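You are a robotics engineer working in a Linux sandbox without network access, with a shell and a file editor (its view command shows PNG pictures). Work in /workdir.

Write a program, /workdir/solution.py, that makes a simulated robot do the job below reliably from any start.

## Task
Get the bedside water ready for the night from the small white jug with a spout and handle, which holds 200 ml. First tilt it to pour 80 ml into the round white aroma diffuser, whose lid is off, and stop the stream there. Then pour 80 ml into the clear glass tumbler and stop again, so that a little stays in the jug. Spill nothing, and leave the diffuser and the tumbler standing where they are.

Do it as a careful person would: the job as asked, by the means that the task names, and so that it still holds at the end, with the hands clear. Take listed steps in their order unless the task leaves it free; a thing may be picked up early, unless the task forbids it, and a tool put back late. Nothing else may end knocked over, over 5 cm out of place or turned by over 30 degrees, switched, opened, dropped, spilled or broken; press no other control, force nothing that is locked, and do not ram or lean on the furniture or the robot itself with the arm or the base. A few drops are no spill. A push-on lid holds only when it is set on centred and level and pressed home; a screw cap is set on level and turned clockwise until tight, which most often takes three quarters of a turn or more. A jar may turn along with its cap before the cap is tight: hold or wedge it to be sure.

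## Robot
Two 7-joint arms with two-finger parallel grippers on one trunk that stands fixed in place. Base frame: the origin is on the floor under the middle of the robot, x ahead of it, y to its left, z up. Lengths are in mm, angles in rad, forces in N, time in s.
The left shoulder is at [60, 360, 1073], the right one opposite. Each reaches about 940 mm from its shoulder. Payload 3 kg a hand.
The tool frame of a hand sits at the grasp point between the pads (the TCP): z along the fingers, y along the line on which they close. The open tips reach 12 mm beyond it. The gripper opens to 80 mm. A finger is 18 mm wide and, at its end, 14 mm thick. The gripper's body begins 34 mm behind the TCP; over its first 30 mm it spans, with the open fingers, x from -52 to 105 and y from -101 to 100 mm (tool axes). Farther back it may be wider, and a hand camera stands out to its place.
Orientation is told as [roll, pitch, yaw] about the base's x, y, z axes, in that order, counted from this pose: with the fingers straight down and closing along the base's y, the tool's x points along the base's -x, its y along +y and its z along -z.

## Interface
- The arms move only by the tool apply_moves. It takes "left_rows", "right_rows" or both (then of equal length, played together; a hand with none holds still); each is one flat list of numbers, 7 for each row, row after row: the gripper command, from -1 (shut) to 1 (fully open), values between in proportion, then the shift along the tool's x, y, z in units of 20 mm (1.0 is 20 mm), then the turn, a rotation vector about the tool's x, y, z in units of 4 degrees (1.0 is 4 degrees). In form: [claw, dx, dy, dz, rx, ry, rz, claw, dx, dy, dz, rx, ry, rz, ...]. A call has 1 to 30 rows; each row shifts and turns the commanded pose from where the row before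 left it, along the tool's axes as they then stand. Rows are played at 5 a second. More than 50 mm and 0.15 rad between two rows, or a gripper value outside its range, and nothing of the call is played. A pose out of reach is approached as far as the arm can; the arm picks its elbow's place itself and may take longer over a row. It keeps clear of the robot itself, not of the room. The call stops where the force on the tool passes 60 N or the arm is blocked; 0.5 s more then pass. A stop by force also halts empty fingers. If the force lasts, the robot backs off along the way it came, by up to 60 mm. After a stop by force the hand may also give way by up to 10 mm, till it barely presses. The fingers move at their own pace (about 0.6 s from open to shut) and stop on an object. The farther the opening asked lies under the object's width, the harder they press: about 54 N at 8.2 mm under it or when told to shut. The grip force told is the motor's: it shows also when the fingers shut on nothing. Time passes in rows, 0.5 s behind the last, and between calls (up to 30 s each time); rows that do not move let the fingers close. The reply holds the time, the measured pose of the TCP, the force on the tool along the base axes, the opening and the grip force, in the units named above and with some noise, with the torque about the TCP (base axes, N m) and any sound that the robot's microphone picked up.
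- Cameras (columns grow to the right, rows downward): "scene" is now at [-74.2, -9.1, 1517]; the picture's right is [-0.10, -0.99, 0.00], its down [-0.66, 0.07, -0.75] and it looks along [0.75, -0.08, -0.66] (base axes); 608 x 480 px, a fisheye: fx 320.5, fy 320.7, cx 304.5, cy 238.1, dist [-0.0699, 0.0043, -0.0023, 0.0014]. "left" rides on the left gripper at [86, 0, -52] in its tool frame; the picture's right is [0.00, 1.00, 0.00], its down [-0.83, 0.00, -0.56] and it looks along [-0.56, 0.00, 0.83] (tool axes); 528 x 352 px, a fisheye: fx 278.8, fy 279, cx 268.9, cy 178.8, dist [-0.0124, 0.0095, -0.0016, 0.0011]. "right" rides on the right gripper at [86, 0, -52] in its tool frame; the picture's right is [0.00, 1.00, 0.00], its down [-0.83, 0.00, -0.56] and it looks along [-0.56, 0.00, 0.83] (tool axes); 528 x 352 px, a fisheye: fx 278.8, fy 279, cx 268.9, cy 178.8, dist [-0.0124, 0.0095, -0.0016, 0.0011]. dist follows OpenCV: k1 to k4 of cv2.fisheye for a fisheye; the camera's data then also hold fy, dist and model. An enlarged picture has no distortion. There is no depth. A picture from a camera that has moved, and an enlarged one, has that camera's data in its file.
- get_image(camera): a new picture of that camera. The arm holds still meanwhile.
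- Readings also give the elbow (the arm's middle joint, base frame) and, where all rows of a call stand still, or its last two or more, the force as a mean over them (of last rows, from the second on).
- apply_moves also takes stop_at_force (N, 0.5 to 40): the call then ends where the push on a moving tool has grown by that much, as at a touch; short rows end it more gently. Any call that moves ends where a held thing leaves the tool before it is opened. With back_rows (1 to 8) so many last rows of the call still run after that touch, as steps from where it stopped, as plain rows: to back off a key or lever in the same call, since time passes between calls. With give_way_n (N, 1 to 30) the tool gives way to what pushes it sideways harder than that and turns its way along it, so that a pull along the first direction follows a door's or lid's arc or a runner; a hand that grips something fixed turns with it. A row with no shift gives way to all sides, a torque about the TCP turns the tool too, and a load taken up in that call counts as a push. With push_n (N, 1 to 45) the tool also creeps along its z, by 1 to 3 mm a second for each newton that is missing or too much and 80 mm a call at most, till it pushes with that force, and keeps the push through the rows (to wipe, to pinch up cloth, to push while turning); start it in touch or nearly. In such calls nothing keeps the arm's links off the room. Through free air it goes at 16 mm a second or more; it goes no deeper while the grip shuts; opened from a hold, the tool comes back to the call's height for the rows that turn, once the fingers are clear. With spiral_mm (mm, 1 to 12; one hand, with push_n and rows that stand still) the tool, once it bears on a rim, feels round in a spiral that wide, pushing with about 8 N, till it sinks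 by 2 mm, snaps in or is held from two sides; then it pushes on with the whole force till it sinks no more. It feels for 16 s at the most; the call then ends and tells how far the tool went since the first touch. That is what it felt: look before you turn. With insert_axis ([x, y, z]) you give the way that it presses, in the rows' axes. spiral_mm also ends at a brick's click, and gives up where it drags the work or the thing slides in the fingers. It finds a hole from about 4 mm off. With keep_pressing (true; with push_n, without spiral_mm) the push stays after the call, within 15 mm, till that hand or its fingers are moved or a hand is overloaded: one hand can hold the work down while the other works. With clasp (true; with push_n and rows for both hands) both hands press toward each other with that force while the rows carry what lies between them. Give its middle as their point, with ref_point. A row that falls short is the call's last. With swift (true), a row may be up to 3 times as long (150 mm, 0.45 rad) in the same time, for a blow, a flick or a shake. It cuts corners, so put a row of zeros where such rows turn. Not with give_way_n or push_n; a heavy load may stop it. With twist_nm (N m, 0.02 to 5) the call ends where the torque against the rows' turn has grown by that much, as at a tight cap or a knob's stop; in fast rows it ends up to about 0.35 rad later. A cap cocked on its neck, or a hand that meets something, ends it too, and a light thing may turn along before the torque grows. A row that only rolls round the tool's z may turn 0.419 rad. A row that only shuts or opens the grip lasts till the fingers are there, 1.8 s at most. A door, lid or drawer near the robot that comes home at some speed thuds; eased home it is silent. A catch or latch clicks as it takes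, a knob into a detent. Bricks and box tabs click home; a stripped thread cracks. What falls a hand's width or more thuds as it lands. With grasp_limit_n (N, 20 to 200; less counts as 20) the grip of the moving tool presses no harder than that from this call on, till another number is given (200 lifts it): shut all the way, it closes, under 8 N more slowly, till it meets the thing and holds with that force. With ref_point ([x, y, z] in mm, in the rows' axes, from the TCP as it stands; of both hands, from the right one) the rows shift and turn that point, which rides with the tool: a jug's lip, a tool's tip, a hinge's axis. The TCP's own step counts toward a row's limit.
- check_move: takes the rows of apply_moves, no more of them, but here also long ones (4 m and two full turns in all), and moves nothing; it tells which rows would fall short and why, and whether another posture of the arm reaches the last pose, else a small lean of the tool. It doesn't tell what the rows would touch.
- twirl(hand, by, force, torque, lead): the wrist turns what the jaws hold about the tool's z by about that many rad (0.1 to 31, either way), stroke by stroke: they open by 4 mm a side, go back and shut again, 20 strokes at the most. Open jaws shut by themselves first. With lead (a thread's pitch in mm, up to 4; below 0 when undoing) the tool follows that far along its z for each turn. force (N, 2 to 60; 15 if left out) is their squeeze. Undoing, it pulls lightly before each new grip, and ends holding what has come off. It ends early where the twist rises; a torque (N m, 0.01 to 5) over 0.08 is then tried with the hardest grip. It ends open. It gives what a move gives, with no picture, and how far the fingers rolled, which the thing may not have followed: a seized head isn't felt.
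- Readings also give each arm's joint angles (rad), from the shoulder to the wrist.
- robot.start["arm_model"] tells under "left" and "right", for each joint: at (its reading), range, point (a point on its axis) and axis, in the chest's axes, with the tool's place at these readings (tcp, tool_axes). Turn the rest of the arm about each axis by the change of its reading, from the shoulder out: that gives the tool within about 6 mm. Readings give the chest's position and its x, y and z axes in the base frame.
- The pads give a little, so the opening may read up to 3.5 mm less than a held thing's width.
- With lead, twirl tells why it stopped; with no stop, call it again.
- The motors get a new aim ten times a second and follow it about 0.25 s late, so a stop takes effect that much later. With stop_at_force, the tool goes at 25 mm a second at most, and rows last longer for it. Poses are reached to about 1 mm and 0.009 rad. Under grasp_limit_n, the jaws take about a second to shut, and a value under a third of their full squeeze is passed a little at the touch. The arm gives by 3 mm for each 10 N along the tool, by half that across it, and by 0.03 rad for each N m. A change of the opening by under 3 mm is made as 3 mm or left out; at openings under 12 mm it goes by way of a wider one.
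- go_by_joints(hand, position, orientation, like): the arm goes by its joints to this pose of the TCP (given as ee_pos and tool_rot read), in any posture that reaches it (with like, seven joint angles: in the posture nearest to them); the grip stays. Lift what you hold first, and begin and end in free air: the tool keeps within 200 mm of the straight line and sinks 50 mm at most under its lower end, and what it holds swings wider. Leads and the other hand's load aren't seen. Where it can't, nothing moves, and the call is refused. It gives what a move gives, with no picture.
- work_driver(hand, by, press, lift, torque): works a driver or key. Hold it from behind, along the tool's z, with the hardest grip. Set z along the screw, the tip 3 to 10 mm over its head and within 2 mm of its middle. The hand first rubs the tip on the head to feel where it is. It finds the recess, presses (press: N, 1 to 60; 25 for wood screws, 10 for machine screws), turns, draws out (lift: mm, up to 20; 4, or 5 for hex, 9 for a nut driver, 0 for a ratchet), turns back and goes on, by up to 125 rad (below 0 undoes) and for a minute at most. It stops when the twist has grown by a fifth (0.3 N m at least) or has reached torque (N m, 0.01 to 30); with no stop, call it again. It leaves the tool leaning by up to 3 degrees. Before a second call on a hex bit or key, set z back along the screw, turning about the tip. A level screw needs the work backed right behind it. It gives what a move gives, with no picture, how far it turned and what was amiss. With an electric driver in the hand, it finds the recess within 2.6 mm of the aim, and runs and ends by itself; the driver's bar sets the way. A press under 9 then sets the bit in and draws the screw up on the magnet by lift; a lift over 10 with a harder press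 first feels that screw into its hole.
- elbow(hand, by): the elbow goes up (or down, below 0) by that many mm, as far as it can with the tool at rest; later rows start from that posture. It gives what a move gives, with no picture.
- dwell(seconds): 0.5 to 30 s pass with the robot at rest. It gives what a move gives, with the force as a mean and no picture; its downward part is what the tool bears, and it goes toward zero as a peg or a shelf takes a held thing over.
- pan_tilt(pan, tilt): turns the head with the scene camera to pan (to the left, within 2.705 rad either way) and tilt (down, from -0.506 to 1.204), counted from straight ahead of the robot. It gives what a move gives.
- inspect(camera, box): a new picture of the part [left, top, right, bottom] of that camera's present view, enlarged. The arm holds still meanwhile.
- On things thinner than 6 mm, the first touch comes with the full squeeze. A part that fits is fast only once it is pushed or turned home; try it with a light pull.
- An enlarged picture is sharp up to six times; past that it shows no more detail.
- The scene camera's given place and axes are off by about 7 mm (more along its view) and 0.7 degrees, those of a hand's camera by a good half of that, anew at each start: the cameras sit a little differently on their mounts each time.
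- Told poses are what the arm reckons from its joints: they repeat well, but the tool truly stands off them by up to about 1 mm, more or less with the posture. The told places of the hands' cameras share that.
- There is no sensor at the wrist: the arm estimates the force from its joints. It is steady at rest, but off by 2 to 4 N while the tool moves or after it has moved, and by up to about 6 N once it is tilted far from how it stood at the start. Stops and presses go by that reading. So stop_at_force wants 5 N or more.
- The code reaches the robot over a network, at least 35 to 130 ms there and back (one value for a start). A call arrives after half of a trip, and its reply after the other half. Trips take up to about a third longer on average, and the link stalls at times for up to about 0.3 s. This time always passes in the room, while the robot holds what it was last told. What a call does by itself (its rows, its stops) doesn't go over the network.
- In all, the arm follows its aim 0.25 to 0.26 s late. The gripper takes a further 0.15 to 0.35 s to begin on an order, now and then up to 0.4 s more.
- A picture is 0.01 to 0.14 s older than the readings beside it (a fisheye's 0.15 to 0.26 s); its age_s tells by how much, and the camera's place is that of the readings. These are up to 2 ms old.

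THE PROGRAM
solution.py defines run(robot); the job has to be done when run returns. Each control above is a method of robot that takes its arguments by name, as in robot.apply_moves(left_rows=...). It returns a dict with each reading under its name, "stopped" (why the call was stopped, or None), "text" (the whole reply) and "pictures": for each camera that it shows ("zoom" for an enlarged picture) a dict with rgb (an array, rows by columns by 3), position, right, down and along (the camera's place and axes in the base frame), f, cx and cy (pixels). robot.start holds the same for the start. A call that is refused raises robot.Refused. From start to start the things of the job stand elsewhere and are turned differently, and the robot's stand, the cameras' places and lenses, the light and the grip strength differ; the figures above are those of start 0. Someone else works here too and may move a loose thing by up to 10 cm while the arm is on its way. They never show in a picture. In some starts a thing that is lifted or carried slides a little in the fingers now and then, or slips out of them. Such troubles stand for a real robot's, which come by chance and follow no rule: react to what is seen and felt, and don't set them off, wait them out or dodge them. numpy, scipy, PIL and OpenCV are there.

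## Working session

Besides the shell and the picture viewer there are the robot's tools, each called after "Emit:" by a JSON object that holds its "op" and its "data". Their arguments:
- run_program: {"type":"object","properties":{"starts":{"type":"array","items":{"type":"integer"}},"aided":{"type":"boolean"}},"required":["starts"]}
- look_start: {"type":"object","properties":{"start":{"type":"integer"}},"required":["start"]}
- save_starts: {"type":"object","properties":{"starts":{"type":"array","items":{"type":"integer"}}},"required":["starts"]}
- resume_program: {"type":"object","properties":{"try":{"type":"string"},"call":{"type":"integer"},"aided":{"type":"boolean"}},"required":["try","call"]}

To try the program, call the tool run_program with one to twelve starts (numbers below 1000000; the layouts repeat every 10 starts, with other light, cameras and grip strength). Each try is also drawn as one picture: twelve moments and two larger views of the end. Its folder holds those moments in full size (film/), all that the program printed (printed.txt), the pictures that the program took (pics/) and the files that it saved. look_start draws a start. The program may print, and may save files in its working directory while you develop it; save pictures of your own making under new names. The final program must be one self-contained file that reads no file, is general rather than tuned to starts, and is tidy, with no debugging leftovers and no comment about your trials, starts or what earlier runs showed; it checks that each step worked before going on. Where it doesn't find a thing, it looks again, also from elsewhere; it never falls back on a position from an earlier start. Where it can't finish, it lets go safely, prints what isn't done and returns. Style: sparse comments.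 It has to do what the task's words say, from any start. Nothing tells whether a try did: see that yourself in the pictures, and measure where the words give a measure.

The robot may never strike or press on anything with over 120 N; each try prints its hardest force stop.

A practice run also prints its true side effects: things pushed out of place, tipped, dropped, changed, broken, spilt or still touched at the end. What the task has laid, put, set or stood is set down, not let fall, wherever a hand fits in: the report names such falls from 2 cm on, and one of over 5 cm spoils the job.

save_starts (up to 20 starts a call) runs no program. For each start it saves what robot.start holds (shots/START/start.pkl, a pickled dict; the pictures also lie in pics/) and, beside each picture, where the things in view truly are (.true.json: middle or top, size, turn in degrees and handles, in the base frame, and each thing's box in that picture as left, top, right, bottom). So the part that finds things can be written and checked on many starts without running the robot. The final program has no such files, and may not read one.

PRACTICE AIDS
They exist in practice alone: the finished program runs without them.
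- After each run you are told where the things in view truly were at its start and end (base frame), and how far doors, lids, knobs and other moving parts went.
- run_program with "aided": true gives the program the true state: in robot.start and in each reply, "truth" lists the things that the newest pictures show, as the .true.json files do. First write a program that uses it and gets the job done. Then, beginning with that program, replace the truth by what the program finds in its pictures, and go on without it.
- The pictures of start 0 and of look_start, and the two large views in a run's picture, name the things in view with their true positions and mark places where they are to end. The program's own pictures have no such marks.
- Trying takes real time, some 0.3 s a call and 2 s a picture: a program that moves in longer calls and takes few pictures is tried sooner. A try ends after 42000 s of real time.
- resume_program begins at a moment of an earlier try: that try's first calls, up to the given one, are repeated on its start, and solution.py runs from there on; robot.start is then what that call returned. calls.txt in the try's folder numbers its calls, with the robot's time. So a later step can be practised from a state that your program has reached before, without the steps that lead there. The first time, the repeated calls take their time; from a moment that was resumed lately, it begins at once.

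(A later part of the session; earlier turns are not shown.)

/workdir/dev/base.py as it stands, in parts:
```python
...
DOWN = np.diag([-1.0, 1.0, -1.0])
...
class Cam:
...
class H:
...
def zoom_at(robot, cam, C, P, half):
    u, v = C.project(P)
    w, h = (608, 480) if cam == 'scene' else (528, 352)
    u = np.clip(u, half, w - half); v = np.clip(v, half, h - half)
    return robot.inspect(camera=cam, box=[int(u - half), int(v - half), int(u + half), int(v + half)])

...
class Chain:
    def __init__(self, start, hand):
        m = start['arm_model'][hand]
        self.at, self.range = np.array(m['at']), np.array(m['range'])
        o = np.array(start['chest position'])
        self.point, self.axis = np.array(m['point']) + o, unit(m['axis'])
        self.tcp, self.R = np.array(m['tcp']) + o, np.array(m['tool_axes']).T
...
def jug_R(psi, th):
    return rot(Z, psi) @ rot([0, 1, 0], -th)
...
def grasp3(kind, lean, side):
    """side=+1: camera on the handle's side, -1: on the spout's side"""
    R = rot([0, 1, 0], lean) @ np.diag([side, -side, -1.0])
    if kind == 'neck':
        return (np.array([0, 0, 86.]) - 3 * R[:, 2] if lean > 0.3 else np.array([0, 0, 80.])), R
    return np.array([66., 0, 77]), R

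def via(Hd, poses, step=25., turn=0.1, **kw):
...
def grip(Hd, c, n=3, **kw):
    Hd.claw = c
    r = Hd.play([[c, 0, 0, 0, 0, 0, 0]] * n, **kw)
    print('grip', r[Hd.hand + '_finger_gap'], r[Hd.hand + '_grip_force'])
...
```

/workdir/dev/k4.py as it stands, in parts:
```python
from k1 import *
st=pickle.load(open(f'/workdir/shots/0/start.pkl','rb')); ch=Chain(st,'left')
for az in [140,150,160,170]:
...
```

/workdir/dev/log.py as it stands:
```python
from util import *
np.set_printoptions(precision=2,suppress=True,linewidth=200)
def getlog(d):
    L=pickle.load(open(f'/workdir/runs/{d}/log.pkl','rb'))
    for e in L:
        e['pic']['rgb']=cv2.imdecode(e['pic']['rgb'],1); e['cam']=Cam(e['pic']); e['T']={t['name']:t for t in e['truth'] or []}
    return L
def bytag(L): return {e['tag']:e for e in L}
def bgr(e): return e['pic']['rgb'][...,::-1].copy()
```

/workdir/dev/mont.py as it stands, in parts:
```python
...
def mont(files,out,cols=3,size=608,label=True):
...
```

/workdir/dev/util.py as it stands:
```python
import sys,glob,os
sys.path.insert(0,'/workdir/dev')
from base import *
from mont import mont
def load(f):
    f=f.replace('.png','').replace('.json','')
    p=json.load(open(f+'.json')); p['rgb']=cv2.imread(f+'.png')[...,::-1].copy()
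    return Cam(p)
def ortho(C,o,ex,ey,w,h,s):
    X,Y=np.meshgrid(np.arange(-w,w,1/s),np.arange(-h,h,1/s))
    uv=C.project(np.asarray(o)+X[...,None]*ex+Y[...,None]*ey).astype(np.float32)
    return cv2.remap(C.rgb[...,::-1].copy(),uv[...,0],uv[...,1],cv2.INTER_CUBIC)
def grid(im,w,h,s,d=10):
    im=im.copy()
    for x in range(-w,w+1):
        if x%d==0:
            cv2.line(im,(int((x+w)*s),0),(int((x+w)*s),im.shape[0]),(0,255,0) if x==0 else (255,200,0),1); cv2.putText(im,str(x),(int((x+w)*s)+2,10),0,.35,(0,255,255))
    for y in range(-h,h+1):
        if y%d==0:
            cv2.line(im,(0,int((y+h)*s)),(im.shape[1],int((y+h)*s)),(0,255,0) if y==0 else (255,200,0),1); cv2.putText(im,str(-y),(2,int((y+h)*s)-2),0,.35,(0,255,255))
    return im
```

View /tmp/m.png

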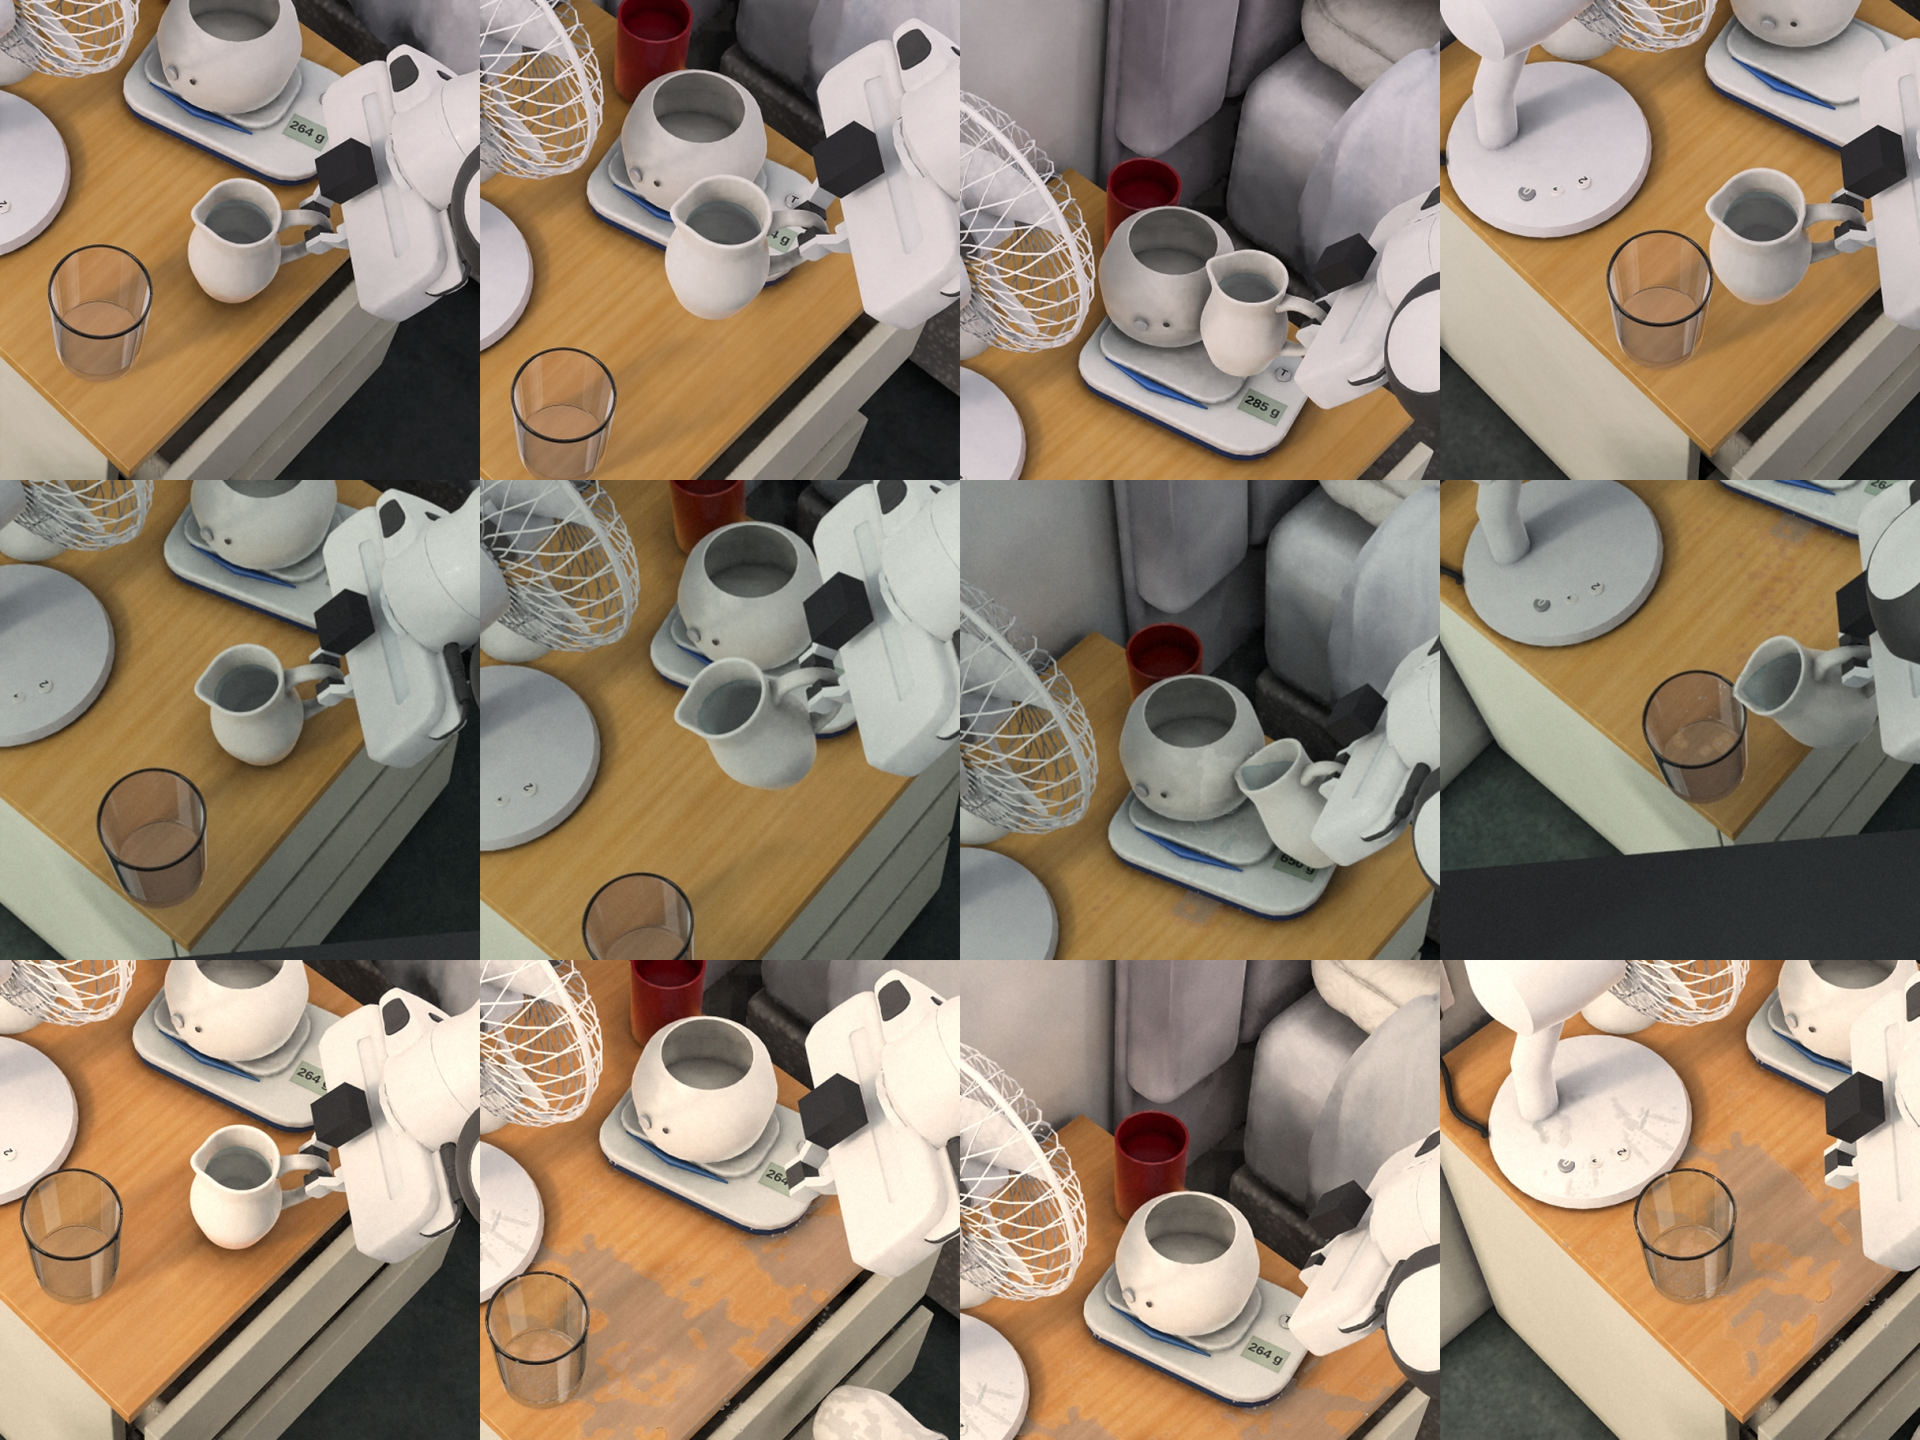

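```bash
cd /workdir && cat > dev/hdr.py <<'E'
LOG=[]
def run(robot):
    try: main(X(robot))
    finally: pickle.dump(LOG,open('log.pkl','wb'))
class X:
    def __init__(s,robot,park=True):
        s.robot=robot; s.R=H(robot,'right'); s.L=H(robot,'left'); s.T={}
    def park(s):
        for h,p in((s.L,[430,190,1090]),(s.R,[460,-300,1060])):
            via(h,[(np.r_[h.p[:2],970],DOWN),(p,DOWN)],step=45)
        s.robot.pan_tilt(pan=-0.1,tilt=0.95)
        s.frame()
    def frame(s):
        s.HC=s.snap('park','scene'); T=s.T
        s.ty=np.radians(T['aroma diffuser']['yaw']+180); s.tz=T['tumbler']['foot_top_z'][0]
        s.u=np.array([np.cos(s.ty),np.sin(s.ty),0]); s.v=np.cross(Z,s.u); s.O=np.r_[T['aroma diffuser']['centre'][:2],s.tz]+97*s.u+229*s.v
    def W(s,a,b,c): return s.O+a*s.u+b*s.v+c*Z
    def tool(s,a): return jug_R(s.ty+np.radians(a),0)@np.diag([1.,-1,-1])
    def top(s,n): return np.r_[s.T[n]['centre'][:2],s.T[n]['foot_top_z'][1]]
    def keep(s,tag,r,key,store=True):
        p=dict(r['pictures'][key])
        for t in r.get('truth',[]): s.T[t['name']]=t
        if store:
            p['rgb']=cv2.imencode('.png',p['rgb'])[1]
            LOG.append(dict(tag=tag,pic=p,truth=r.get('truth'),right=(s.R.p,s.R.R),left=(s.L.p,s.L.R),clock=s.R.r['clock'],gap=s.R.r['right_finger_gap']))
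        return Cam(r['pictures'][key])
    def snap(s,tag,cam,store=True): return s.keep(tag+':'+cam,s.robot.get_image(camera=cam),cam,store)
    def zoom(s,tag,cam,C,P,half): return s.keep(tag+':'+cam+':zoom',zoom_at(s.robot,cam,C,P,half),'zoom')
    def jug(s):
        j=s.T['milk jug']; ja=np.radians(j['yaw'])
        return np.r_[np.array(j['centre'][:2])-20*np.array([np.cos(ja),np.sin(ja)]),s.tz],ja
    def sample(s,tag):
        s.snap(tag,'right',False); j=s.T['milk jug']
        print(tag,s.R.r['clock'],'tilt',j['tilt'],'c',np.round(s.R.R.T@(j['centre']-s.R.p)),'gap',s.R.r['right_finger_gap'])
        if s.R.r['right_finger_gap']<3: raise SystemExit
E
cat > dev/e7.py <<'E'
def main(x):
    x.park(); Rh=x.R; W=x.W; tool=x.tool; u=x.u
    via(Rh,[(W(-220,-250,400),tool(180)),(W(-260,-70,230),tool(180))],step=40)
    ax,ja=x.jug(); ha=(np.degrees(ja-x.ty)+90)%360-90
    ca=ha+180 if ha<90 else ha
    via(Rh,[(ax-30*u+[0,0,175],tool(ca)),(ax+[0,0,125],tool(ca))],step=40)
    via(Rh,[(ax+[0,0,80],tool(ca))],step=15)
    grip(Rh,-1,4); x.sample('g')
    via(Rh,[(ax+[0,0,92],tool(ca))],step=6); x.sample('12')
    st=W(-240,-80,0)
    via(Rh,[(st+[0,0,92],tool(ca))],step=10); x.sample('st')
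    via(Rh,[(st+[0,0,230],tool(ca))],step=15); x.sample('150')
    for k in range(4):
        via(Rh,[(st+[0,0,230]-90*x.v,tool(ca))],step=12); x.sample('a')
        via(Rh,[(st+[0,0,230],tool(ca))],step=12); x.sample('b')
    via(Rh,[(st+[0,0,100],tool(ca))],step=15)
    cb=ca+138-ha-(360 if ca+138-ha>320 else 0)
    via(Rh,[(st+[0,0,100],tool(a)) for a in np.linspace(ca,cb,4)[1:]],turn=.13); x.sample('r')
    dz=x.T['milk jug']['foot_top_z'][0]-x.tz
    via(Rh,[(st+[0,0,100-dz],tool(cb))],step=5)
    grip(Rh,1,3)
    via(Rh,[(st+[0,0,125],tool(cb)),(st-50*u+[0,0,190],tool(cb))]+[(st-50*u+[0,0,190],tool(a)) for a in np.linspace(cb,228,4)[1:]],turn=.14)
    gp,gR=grasp3('handle',np.radians(40),1); Rj=jug_R(x.ty+np.radians(228),0); p=st+Rj@gp; R=Rj@gR
    via(Rh,[(p-R[:,2]*70+[0,0,30],R),(p-R[:,2]*20,R)])
    C=x.snap('side','right'); x.zoom('side','right',C,st+[0,0,50],110)
E
cat dev/base.py dev/hdr.py dev/e7.py > solution.py
```

```text
(no output)
```

Emit:
{"op": "run_program", "data": {"starts": [25,26,21,29], "aided": true}}

```text
start 25: the program ran to its end; ended at 54 s after 40 calls; force stops 0; side effects: none; picture: runs/012_start25/film.png
truly, at the start (base frame, mm): milk jug middle [453.0, -109.0, 542.0], turned -121.0 degrees; aroma diffuser middle [642.0, -158.0, 568.0], turned -140.0 degrees; tumbler middle [421.0, 2.0, 538.0], turned -140.0 degrees; fan head middle [622.0, 37.0, 714.0], turned to -0.0 degrees (shut 0.0, open 25.0); fan rotor middle [634.0, 23.0, 714.0], turned to -0.0 degrees (shut 0.0, open 360.0); desk fan plug middle [650.0, 225.0, 582.0], turned -50.0 degrees; parcel scale tare button middle [605.0, -246.0, 516.0], slid to -0.0 (shut 0.0, open 3.0); desk fan middle [570.0, 81.0, 581.0], turned 40.0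 degrees; fan off button middle [515.0, 100.0, 515.0], slid to -0.0 (shut 0.0, open 3.0); fan high button middle [521.0, 53.0, 515.0], slid to -0.0 (shut 0.0, open 3.0); desk fan cord middle [611.0, 203.0, 509.0]; diffuser lid middle [709.0, 47.0, 512.0], turned -140.0 degrees; parcel scale middle [623.0, -171.0, 508.0], turned -126.0 degrees
truly, at the end (base frame, mm): milk jug middle [417.0, -135.0, 542.0], turned 179.0 degrees; aroma diffuser middle [642.0, -158.0, 568.0], turned -140.0 degrees; tumbler middle [421.0, 2.0, 538.0], turned -140.0 degrees; parcel scale tare button middle [605.0, -246.0, 516.0], slid to -0.0 (shut 0.0, open 3.0); parcel scale middle [623.0, -171.0, 508.0], turned -126.0 degrees; top bedside drawer middle [522.0, -122.0, 375.0], slid to 34.6 (shut 0.0, open 292.0); coin middle [477.0, -147.0, 345.0], turned -33.0 degrees; coin middle [452.0, -118.0, 345.0], turned -116.0 degrees; glasses case middle [537.0, -121.0, 360.0], turned -76.0 degrees; fan high button middle [521.0, 53.0, 515.0], slid to -0.0 (shut 0.0, open 3.0); fan rotor middle [634.0, 23.0, 714.0], turned to -0.0 degrees (shut 0.0, open 360.0); desk fan middle [570.0, 81.0, 581.0], turned 40.0 degrees; fan head middle [622.0, 37.0, 714.0], turned to -0.0 degrees (shut 0.0, open 25.0); jar candle middle [777.0, -141.0, 540.0], turned -140.0 degrees; middle bedside drawer middle [513.0, -130.0, 231.0], slid to 50.3 (shut 0.0, open 292.0); diffuser lid middle [709.0, 47.0, 512.0], turned -140.0 degrees
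truly, parts that move: fan head turns from 0 (shut) to 25 (open) degrees: -0 at the start, -0 to -0 on the way, -0 at the end; fan rotor turns from 0 (shut) to 360 (open) degrees: -0 at the start, -0 to -0 on the way, -0 at the end; parcel scale tare button slides from 0 (shut) to 3 (open) mm: -0 at the start, -0 to -0 on the way, -0 at the end; fan off button slides from 0 (shut) to 3 (open) mm: -0 at the start, -0 to -0 on the way, -0 at the end; fan high button slides from 0 (shut) to 3 (open) mm: -0 at the start, -0 to -0 on the way, -0 at the end; top bedside drawer slides from 0 (shut) to 292 (open) mm: 34.6 at the start, 34.6 to 34.6 on the way, 34.6 at the end; middle bedside drawer slides from 0 (shut) to 292 (open) mm: 50.3 at the start, 50.3 to 50.3 on the way, 50.3 at the end; aroma diffuser power button slides from 0 (shut) to 3 (open) mm: -0 at the start, -0 to -0 on the way, -0 at the end
grip 62.9 32.1
g 13.7 tilt 0 c [20.  0. 30.] gap 62.9
12 15.0 tilt 0 c [20. -1. 29.] gap 62.9
st 16.9 tilt 0 c [20. -0. 29.] gap 62.9
150 19.6 tilt 0 c [20.  0. 30.] gap 62.9
a 22.0 tilt 0 c [19.  0. 30.] gap 62.9
b 24.3 tilt 0 c [20. -0. 29.] gap 62.9
a 26.6 tilt 0 c [20. -0. 33.] gap 61.8
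b 28.9 tilt 0 c [20.  1. 33.] gap 61.8
a 31.2 tilt 1 c [20. -0. 33.] gap 61.8
b 34.2 tilt 0 c [20. -1. 36.] gap 60.8
a 36.5 tilt 0 c [21. -1. 36.] gap 60.8
b 38.8 tilt 0 c [19. -1. 35.] gap 60.8
r 43.6 tilt 1 c [20.  0. 36.] gap 60.8
grip 80.0 0.0

start 26: the program ran to its end; ended at 54 s after 40 calls; force stops 0; side effects: none; picture: runs/012_start26/film.png
truly, at the start (base frame, mm): milk jug middle [482.0, -26.0, 553.0], turned 44.0 degrees; aroma diffuser middle [662.0, -66.0, 579.0], turned -136.0 degrees; tumbler middle [419.0, 58.0, 549.0], turned 137.0 degrees; fan head middle [626.0, 126.0, 725.0], turned to -0.0 degrees (shut 0.0, open 25.0); fan rotor middle [639.0, 113.0, 725.0], turned to -0.0 degrees (shut 0.0, open 360.0); desk fan plug middle [638.0, 315.0, 593.0], turned -46.0 degrees; desk fan middle [571.0, 165.0, 592.0], turned 44.0 degrees; fan off button middle [514.0, 180.0, 526.0], slid to -0.0 (shut 0.0, open 3.0); fan high button middle [524.0, 134.0, 526.0], slid to -0.0 (shut 0.0, open 3.0); desk fan cord middle [602.0, 291.0, 519.0]; diffuser lid middle [712.0, 143.0, 523.0], turned -136.0 degrees; parcel scale tare button middle [631.0, -158.0, 527.0], slid to -0.0 (shut 0.0, open 3.0)
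truly, at the end (base frame, mm): milk jug middle [442.0, -58.0, 553.0], turned -180.0 degrees; aroma diffuser middle [662.0, -66.0, 579.0], turned -136.0 degrees; tumbler middle [419.0, 58.0, 549.0], turned 137.0 degrees; parcel scale tare button middle [631.0, -158.0, 527.0], slid to -0.0 (shut 0.0, open 3.0); parcel scale middle [643.0, -81.0, 518.0], turned -122.0 degrees; glasses case lid middle [545.0, -48.0, 393.0], turned to -0.0 degrees (shut 0.0, open 105.0); top bedside drawer middle [529.0, -49.0, 386.0], slid to 47.7 (shut 0.0, open 292.0); coin middle [487.0, -78.0, 356.0], turned -28.0 degrees; coin middle [459.0, -51.0, 356.0], turned -112.0 degrees; glasses case middle [545.0, -48.0, 371.0], turned -71.0 degrees; fan rotor middle [639.0, 113.0, 725.0], turned to -0.0 degrees (shut 0.0, open 360.0); fan head middle [626.0, 126.0, 725.0], turned to -0.0 degrees (shut 0.0, open 25.0); desk fan middle [571.0, 165.0, 592.0], turned 44.0 degrees; jar candle middle [794.0, -40.0, 551.0], turned -136.0 degrees; diffuser lid middle [712.0, 143.0, 523.0], turned -136.0 degrees; middle bedside drawer middle [566.0, -14.0, 241.0], slid to 0.0 (shut 0.0, open 292.0)
truly, parts that move: fan head turns from 0 (shut) to 25 (open) degrees: -0 at the start, -0 to -0 on the way, -0 at the end; fan rotor turns from 0 (shut) to 360 (open) degrees: -0 at the start, -0 to -0 on the way, -0 at the end; fan off button slides from 0 (shut) to 3 (open) mm: -0 at the start, -0 to -0 on the way, -0 at the end; fan high button slides from 0 (shut) to 3 (open) mm: -0 at the start, -0 to -0 on the way, -0 at the end; parcel scale tare button slides from 0 (shut) to 3 (open) mm: -0 at the start, -0 to -0 on the way, -0 at the end; top bedside drawer slides from 0 (shut) to 292 (open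) mm: 47.7 at the start, 47.7 to 47.7 on the way, 47.7 at the end; middle bedside drawer slides from 0 (shut) to 292 (open) mm: 0 at the start, 0 to 0 on the way, 0 at the end; aroma diffuser power button slides from 0 (shut) to 3 (open) mm: -0 at the start, -0 to -0 on the way, -0 at the end
grip 62.5 46.3
g 13.4 tilt 0 c [-20.  -0.  30.] gap 62.5
12 14.6 tilt 2 c [-20.  -0.  31.] gap 62.5
st 16.2 tilt 2 c [-20.  -0.  31.] gap 62.5
150 18.9 tilt 4 c [-19.   0.  31.] gap 62.5
a 21.2 tilt 4 c [-19.  -1.  32.] gap 62.5
b 23.4 tilt 4 c [-19.   0.  32.] gap 62.5
a 25.6 tilt 4 c [-19.   0.  32.] gap 62.5
b 27.9 tilt 4 c [-19.  -1.  32.] gap 62.5
a 30.1 tilt 4 c [-19.  -0.  32.] gap 62.5
b 32.3 tilt 4 c [-19.   0.  32.] gap 62.5
a 34.5 tilt 4 c [-19.  -1.  32.] gap 62.5
b 36.9 tilt 4 c [-19.  -0.  32.] gap 62.5
r 44.1 tilt 5 c [-18.   0.  32.] gap 62.2
grip 79.9 0.1

start 21: the program ran to its end; ended at 54 s after 40 calls; force stops 0; side effects: none; picture: runs/012_start21/film.png
truly, at the start (base frame, mm): milk jug middle [428.0, 13.0, 550.0], turned -136.0 degrees; aroma diffuser middle [619.0, -37.0, 576.0], turned -134.0 degrees; tumbler middle [317.0, 66.0, 546.0], turned -58.0 degrees; fan head middle [576.0, 154.0, 722.0], turned to -0.0 degrees (shut 0.0, open 25.0); fan rotor middle [589.0, 142.0, 722.0], turned to -0.0 degrees (shut 0.0, open 360.0); desk fan plug middle [581.0, 344.0, 590.0], turned -44.0 degrees; desk fan middle [519.0, 191.0, 589.0], turned 46.0 degrees; fan off button middle [462.0, 204.0, 523.0], slid to -0.0 (shut 0.0, open 3.0); desk fan cord middle [545.0, 317.0, 516.0]; fan high button middle [474.0, 158.0, 523.0], slid to -0.0 (shut 0.0, open 3.0); parcel scale tare button middle [592.0, -129.0, 524.0], slid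 to -0.0 (shut 0.0, open 3.0); parcel scale middle [601.0, -52.0, 515.0], turned -120.0 degrees
truly, at the end (base frame, mm): milk jug middle [396.0, -39.0, 550.0], turned -169.0 degrees; aroma diffuser middle [619.0, -37.0, 576.0], turned -134.0 degrees; tumbler middle [317.0, 66.0, 546.0], turned -58.0 degrees; parcel scale tare button middle [592.0, -129.0, 524.0], slid to -0.0 (shut 0.0, open 3.0); aroma diffuser power button middle [579.0, 15.0, 576.0], slid to -0.0 (shut 0.0, open 3.0); parcel scale middle [601.0, -52.0, 515.0], turned -120.0 degrees; top bedside drawer middle [519.0, 10.0, 383.0], slid to 0.0 (shut 0.0, open 292.0); fan high button middle [474.0, 158.0, 523.0], slid to -0.0 (shut 0.0, open 3.0); fan off button middle [462.0, 204.0, 523.0], slid to -0.0 (shut 0.0, open 3.0); fan rotor middle [589.0, 142.0, 722.0], turned to -0.0 degrees (shut 0.0, open 360.0); desk fan middle [519.0, 191.0, 589.0], turned 46.0 degrees; fan head middle [576.0, 154.0, 722.0], turned to -0.0 degrees (shut 0.0, open 25.0); jar candle middle [750.0, -5.0, 548.0], turned -134.0 degrees; diffuser lid middle [661.0, 174.0, 520.0], turned -134.0 degrees; middle bedside drawer middle [521.0, 12.0, 238.0], slid to 0.0 (shut 0.0, open 292.0)
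truly, parts that move: fan head turns from 0 (shut) to 25 (open) degrees: -0 at the start, -0 to -0 on the way, -0 at the end; fan rotor turns from 0 (shut) to 360 (open) degrees: -0 at the start, -0 to -0 on the way, -0 at the end; fan off button slides from 0 (shut) to 3 (open) mm: -0 at the start, -0 to -0 on the way, -0 at the end; fan high button slides from 0 (shut) to 3 (open) mm: -0 at the start, -0 to -0 on the way, -0 at the end; parcel scale tare button slides from 0 (shut) to 3 (open) mm: -0 at the start, -0 to -0 on the way, -0 at the end; top bedside drawer slides from 0 (shut) to 292 (open) mm: 0 at the start, 0 to 0 on the way, 0 at the end; middle bedside drawer slides from 0 (shut) to 292 (open) mm: 0 at the start, 0 to 0 on the way, 0 at the end; aroma diffuser power button slides from 0 (shut) to 3 (open) mm: -0 at the start, -0 to -0 on the way, -0 at the end
grip 62.6 41.1
g 13.9 tilt 0 c [20. -1. 30.] gap 62.6
12 15.3 tilt 4 c [19. -1. 33.] gap 62.1
st 17.4 tilt 6 c [18.  0. 34.] gap 62.1
150 20.2 tilt 7 c [18. -0. 36.] gap 61.5
a 22.6 tilt 7 c [18. -1. 38.] gap 60.9
b 24.9 tilt 7 c [18.  0. 38.] gap 60.9
a 27.3 tilt 7 c [18. -1. 38.] gap 60.9
b 29.7 tilt 7 c [18. -0. 38.] gap 60.9
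a 32.0 tilt 7 c [18.  0. 37.] gap 60.9
b 34.4 tilt 7 c [18. -0. 38.] gap 60.9
a 36.8 tilt 7 c [18. -0. 38.] gap 60.9
b 39.1 tilt 7 c [18. -0. 37.] gap 60.9
r 43.5 tilt 7 c [18. -1. 38.] gap 60.7
grip 79.7 0.1

start 29: the program ran to its end; ended at 55 s after 40 calls; force stops 0; side effects: none; picture: runs/012_start29/film.png
truly, at the start (base frame, mm): milk jug middle [459.0, -29.0, 551.0], turned 50.0 degrees; aroma diffuser middle [641.0, -53.0, 577.0], turned -130.0 degrees; tumbler middle [356.0, 23.0, 547.0], turned -70.0 degrees; fan head middle [587.0, 136.0, 723.0], turned to -0.0 degrees (shut 0.0, open 25.0); fan rotor middle [601.0, 124.0, 723.0], turned to -0.0 degrees (shut 0.0, open 360.0); desk fan plug middle [582.0, 325.0, 591.0], turned -40.0 degrees; desk fan middle [529.0, 169.0, 589.0], turned 50.0 degrees; fan high button middle [485.0, 134.0, 524.0], slid to -0.0 (shut 0.0, open 3.0); fan off button middle [471.0, 179.0, 524.0], slid to -0.0 (shut 0.0, open 3.0)
truly, at the end (base frame, mm): milk jug middle [420.0, -70.0, 551.0], turned -173.0 degrees; aroma diffuser middle [641.0, -53.0, 577.0], turned -130.0 degrees; tumbler middle [356.0, 23.0, 547.0], turned -70.0 degrees; parcel scale tare button middle [619.0, -147.0, 525.0], slid to -0.0 (shut 0.0, open 3.0); parcel scale middle [624.0, -69.0, 516.0], turned -116.0 degrees; top bedside drawer middle [539.0, -12.0, 384.0], slid to 0.0 (shut 0.0, open 292.0); fan high button middle [485.0, 134.0, 524.0], slid to -0.0 (shut 0.0, open 3.0); fan off button middle [471.0, 179.0, 524.0], slid to -0.0 (shut 0.0, open 3.0); fan rotor middle [601.0, 124.0, 723.0], turned to -0.0 degrees (shut 0.0, open 360.0); fan head middle [587.0, 136.0, 723.0], turned to -0.0 degrees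 (shut 0.0, open 25.0); desk fan middle [529.0, 169.0, 589.0], turned 50.0 degrees; jar candle middle [771.0, -14.0, 548.0], turned -130.0 degrees; diffuser lid middle [671.0, 160.0, 521.0], turned -130.0 degrees; middle bedside drawer middle [541.0, -9.0, 239.0], slid to 0.0 (shut 0.0, open 292.0)
truly, parts that move: fan head turns from 0 (shut) to 25 (open) degrees: -0 at the start, -0 to -0 on the way, -0 at the end; fan rotor turns from 0 (shut) to 360 (open) degrees: -0 at the start, -0 to -0 on the way, -0 at the end; fan high button slides from 0 (shut) to 3 (open) mm: -0 at the start, -0 to -0 on the way, -0 at the end; fan off button slides from 0 (shut) to 3 (open) mm: -0 at the start, -0 to -0 on the way, -0 at the end; parcel scale tare button slides from 0 (shut) to 3 (open) mm: -0 at the start, -0 to -0 on the way, -0 at the end; top bedside drawer slides from 0 (shut) to 292 (open) mm: 0 at the start, 0 to 0 on the way, 0 at the end; middle bedside drawer slides from 0 (shut) to 292 (open) mm: 0 at the start, 0 to 0 on the way, 0 at the end; aroma diffuser power button slides from 0 (shut) to 3 (open) mm: -0 at the start, -0 to -0 on the way, -0 at the end
grip 62.3 50.0
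g 13.6 tilt 0 c [-21.  -1.  30.] gap 62.3
12 14.7 tilt 1 c [-20.  -1.  30.] gap 62.3
st 15.9 tilt 0 c [-20.  -1.  30.] gap 62.3
150 18.6 tilt 0 c [-20.  -1.  30.] gap 62.3
a 21.4 tilt 2 c [-19.  -1.  36.] gap 60.7
b 23.8 tilt 2 c [-18.  -0.  36.] gap 60.7
a 26.1 tilt 2 c [-19.  -2.  36.] gap 60.7
b 28.4 tilt 3 c [-19.  -1.  36.] gap 60.7
a 30.7 tilt 2 c [-19.  -1.  36.] gap 60.7
b 33.1 tilt 2 c [-20.  -1.  37.] gap 60.7
a 35.4 tilt 3 c [-19.  -1.  37.] gap 60.7
b 37.7 tilt 3 c [-19.  -1.  37.] gap 60.7
r 45.0 tilt 2 c [-19.   0.  37.] gap 60.7
grip 79.9 0.0
```

```bash
cd /workdir/dev && python3 - <<'E'
from log import *
ims=[]
for s in (25,26):
    B=bytag(getlog(f'012_start{s}'))
    e=B['side:right:zoom']; j=e['T']['milk jug']; a=np.radians(j['yaw']); h=np.array([np.cos(a),np.sin(a),0])
    ax=np.r_[np.array(j['centre'][:2])-20*h[:2],j['foot_top_z'][0]]
    o=ortho(e['cam'],ax+20*h+[0,0,50],h,-Z,70,60,7)
    g=o.copy()
    for x in range(-40,91,10):
        X=int((x-20+70)*7); cv2.line(g,(X,0),(X,g.shape[0]),(255,200,0),1); cv2.putText(g,str(x),(X+2,12),0,.45,(0,255,255))
    for z in range(0,111,10):
        Y=int((110-z)*7); cv2.line(g,(0,Y),(g.shape[1],Y),(255,200,0),1); cv2.putText(g,str(z),(2,Y-2),0,.45,(0,255,255))
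    ims+= [cv2.addWeighted(o,.6,g,.4,0)]
    print(e['cam'].pos-ax, h)
    ims.append(bgr(B['side:right']))
mont([ims[0],ims[2],ims[1],ims[3]],'/tmp/m.png',2,980)
st=pickle.load(open('/workdir/shots/0/start.pkl','rb'))
m=st['arm_model']['right']
for k in m: print(k,np.array(m[k]))
E
```

```text
[  -7.6  -179.65   76.1 ] [-1.    0.02  0.  ]
[   0.3 -178.9   77. ] [-1. -0.  0.]
at [-0.04  0.19 -0.04  2.47  0.02  0.48 -0.09]
range [[-2.86  2.86]
 [-1.73  1.73]
 [-2.86  2.86]
 [ 0.1   3.04]
 [-2.86  2.86]
 [-0.58  3.12]
 [-3.65  2.08]]
point [[  60.  -360.     0. ]
 [  60.  -360.     0. ]
 [ 120.4 -362.5  310.2]
 [ 201.1 -368.9  294.4]
 [ 451.1 -390.6   -7.8]
 [ 451.1 -390.6   -7.8]
 [ 538.8 -398.6 -114.7]]
axis [[ 0.    0.    1.  ]
 [ 0.04  1.    0.  ]
 [ 0.19 -0.01  0.98]
 [ 0.08  1.   -0.01]
 [ 0.46 -0.04 -0.89]
 [ 0.09  1.    0.  ]
 [ 0.    0.   -1.  ]]
slides [False False False False False False False]
tcp [ 538.8 -398.6 -214.7]
tool_axes [[-1.  0. -0.]
 [ 0.  1.  0.]
 [ 0.  0. -1.]]
```

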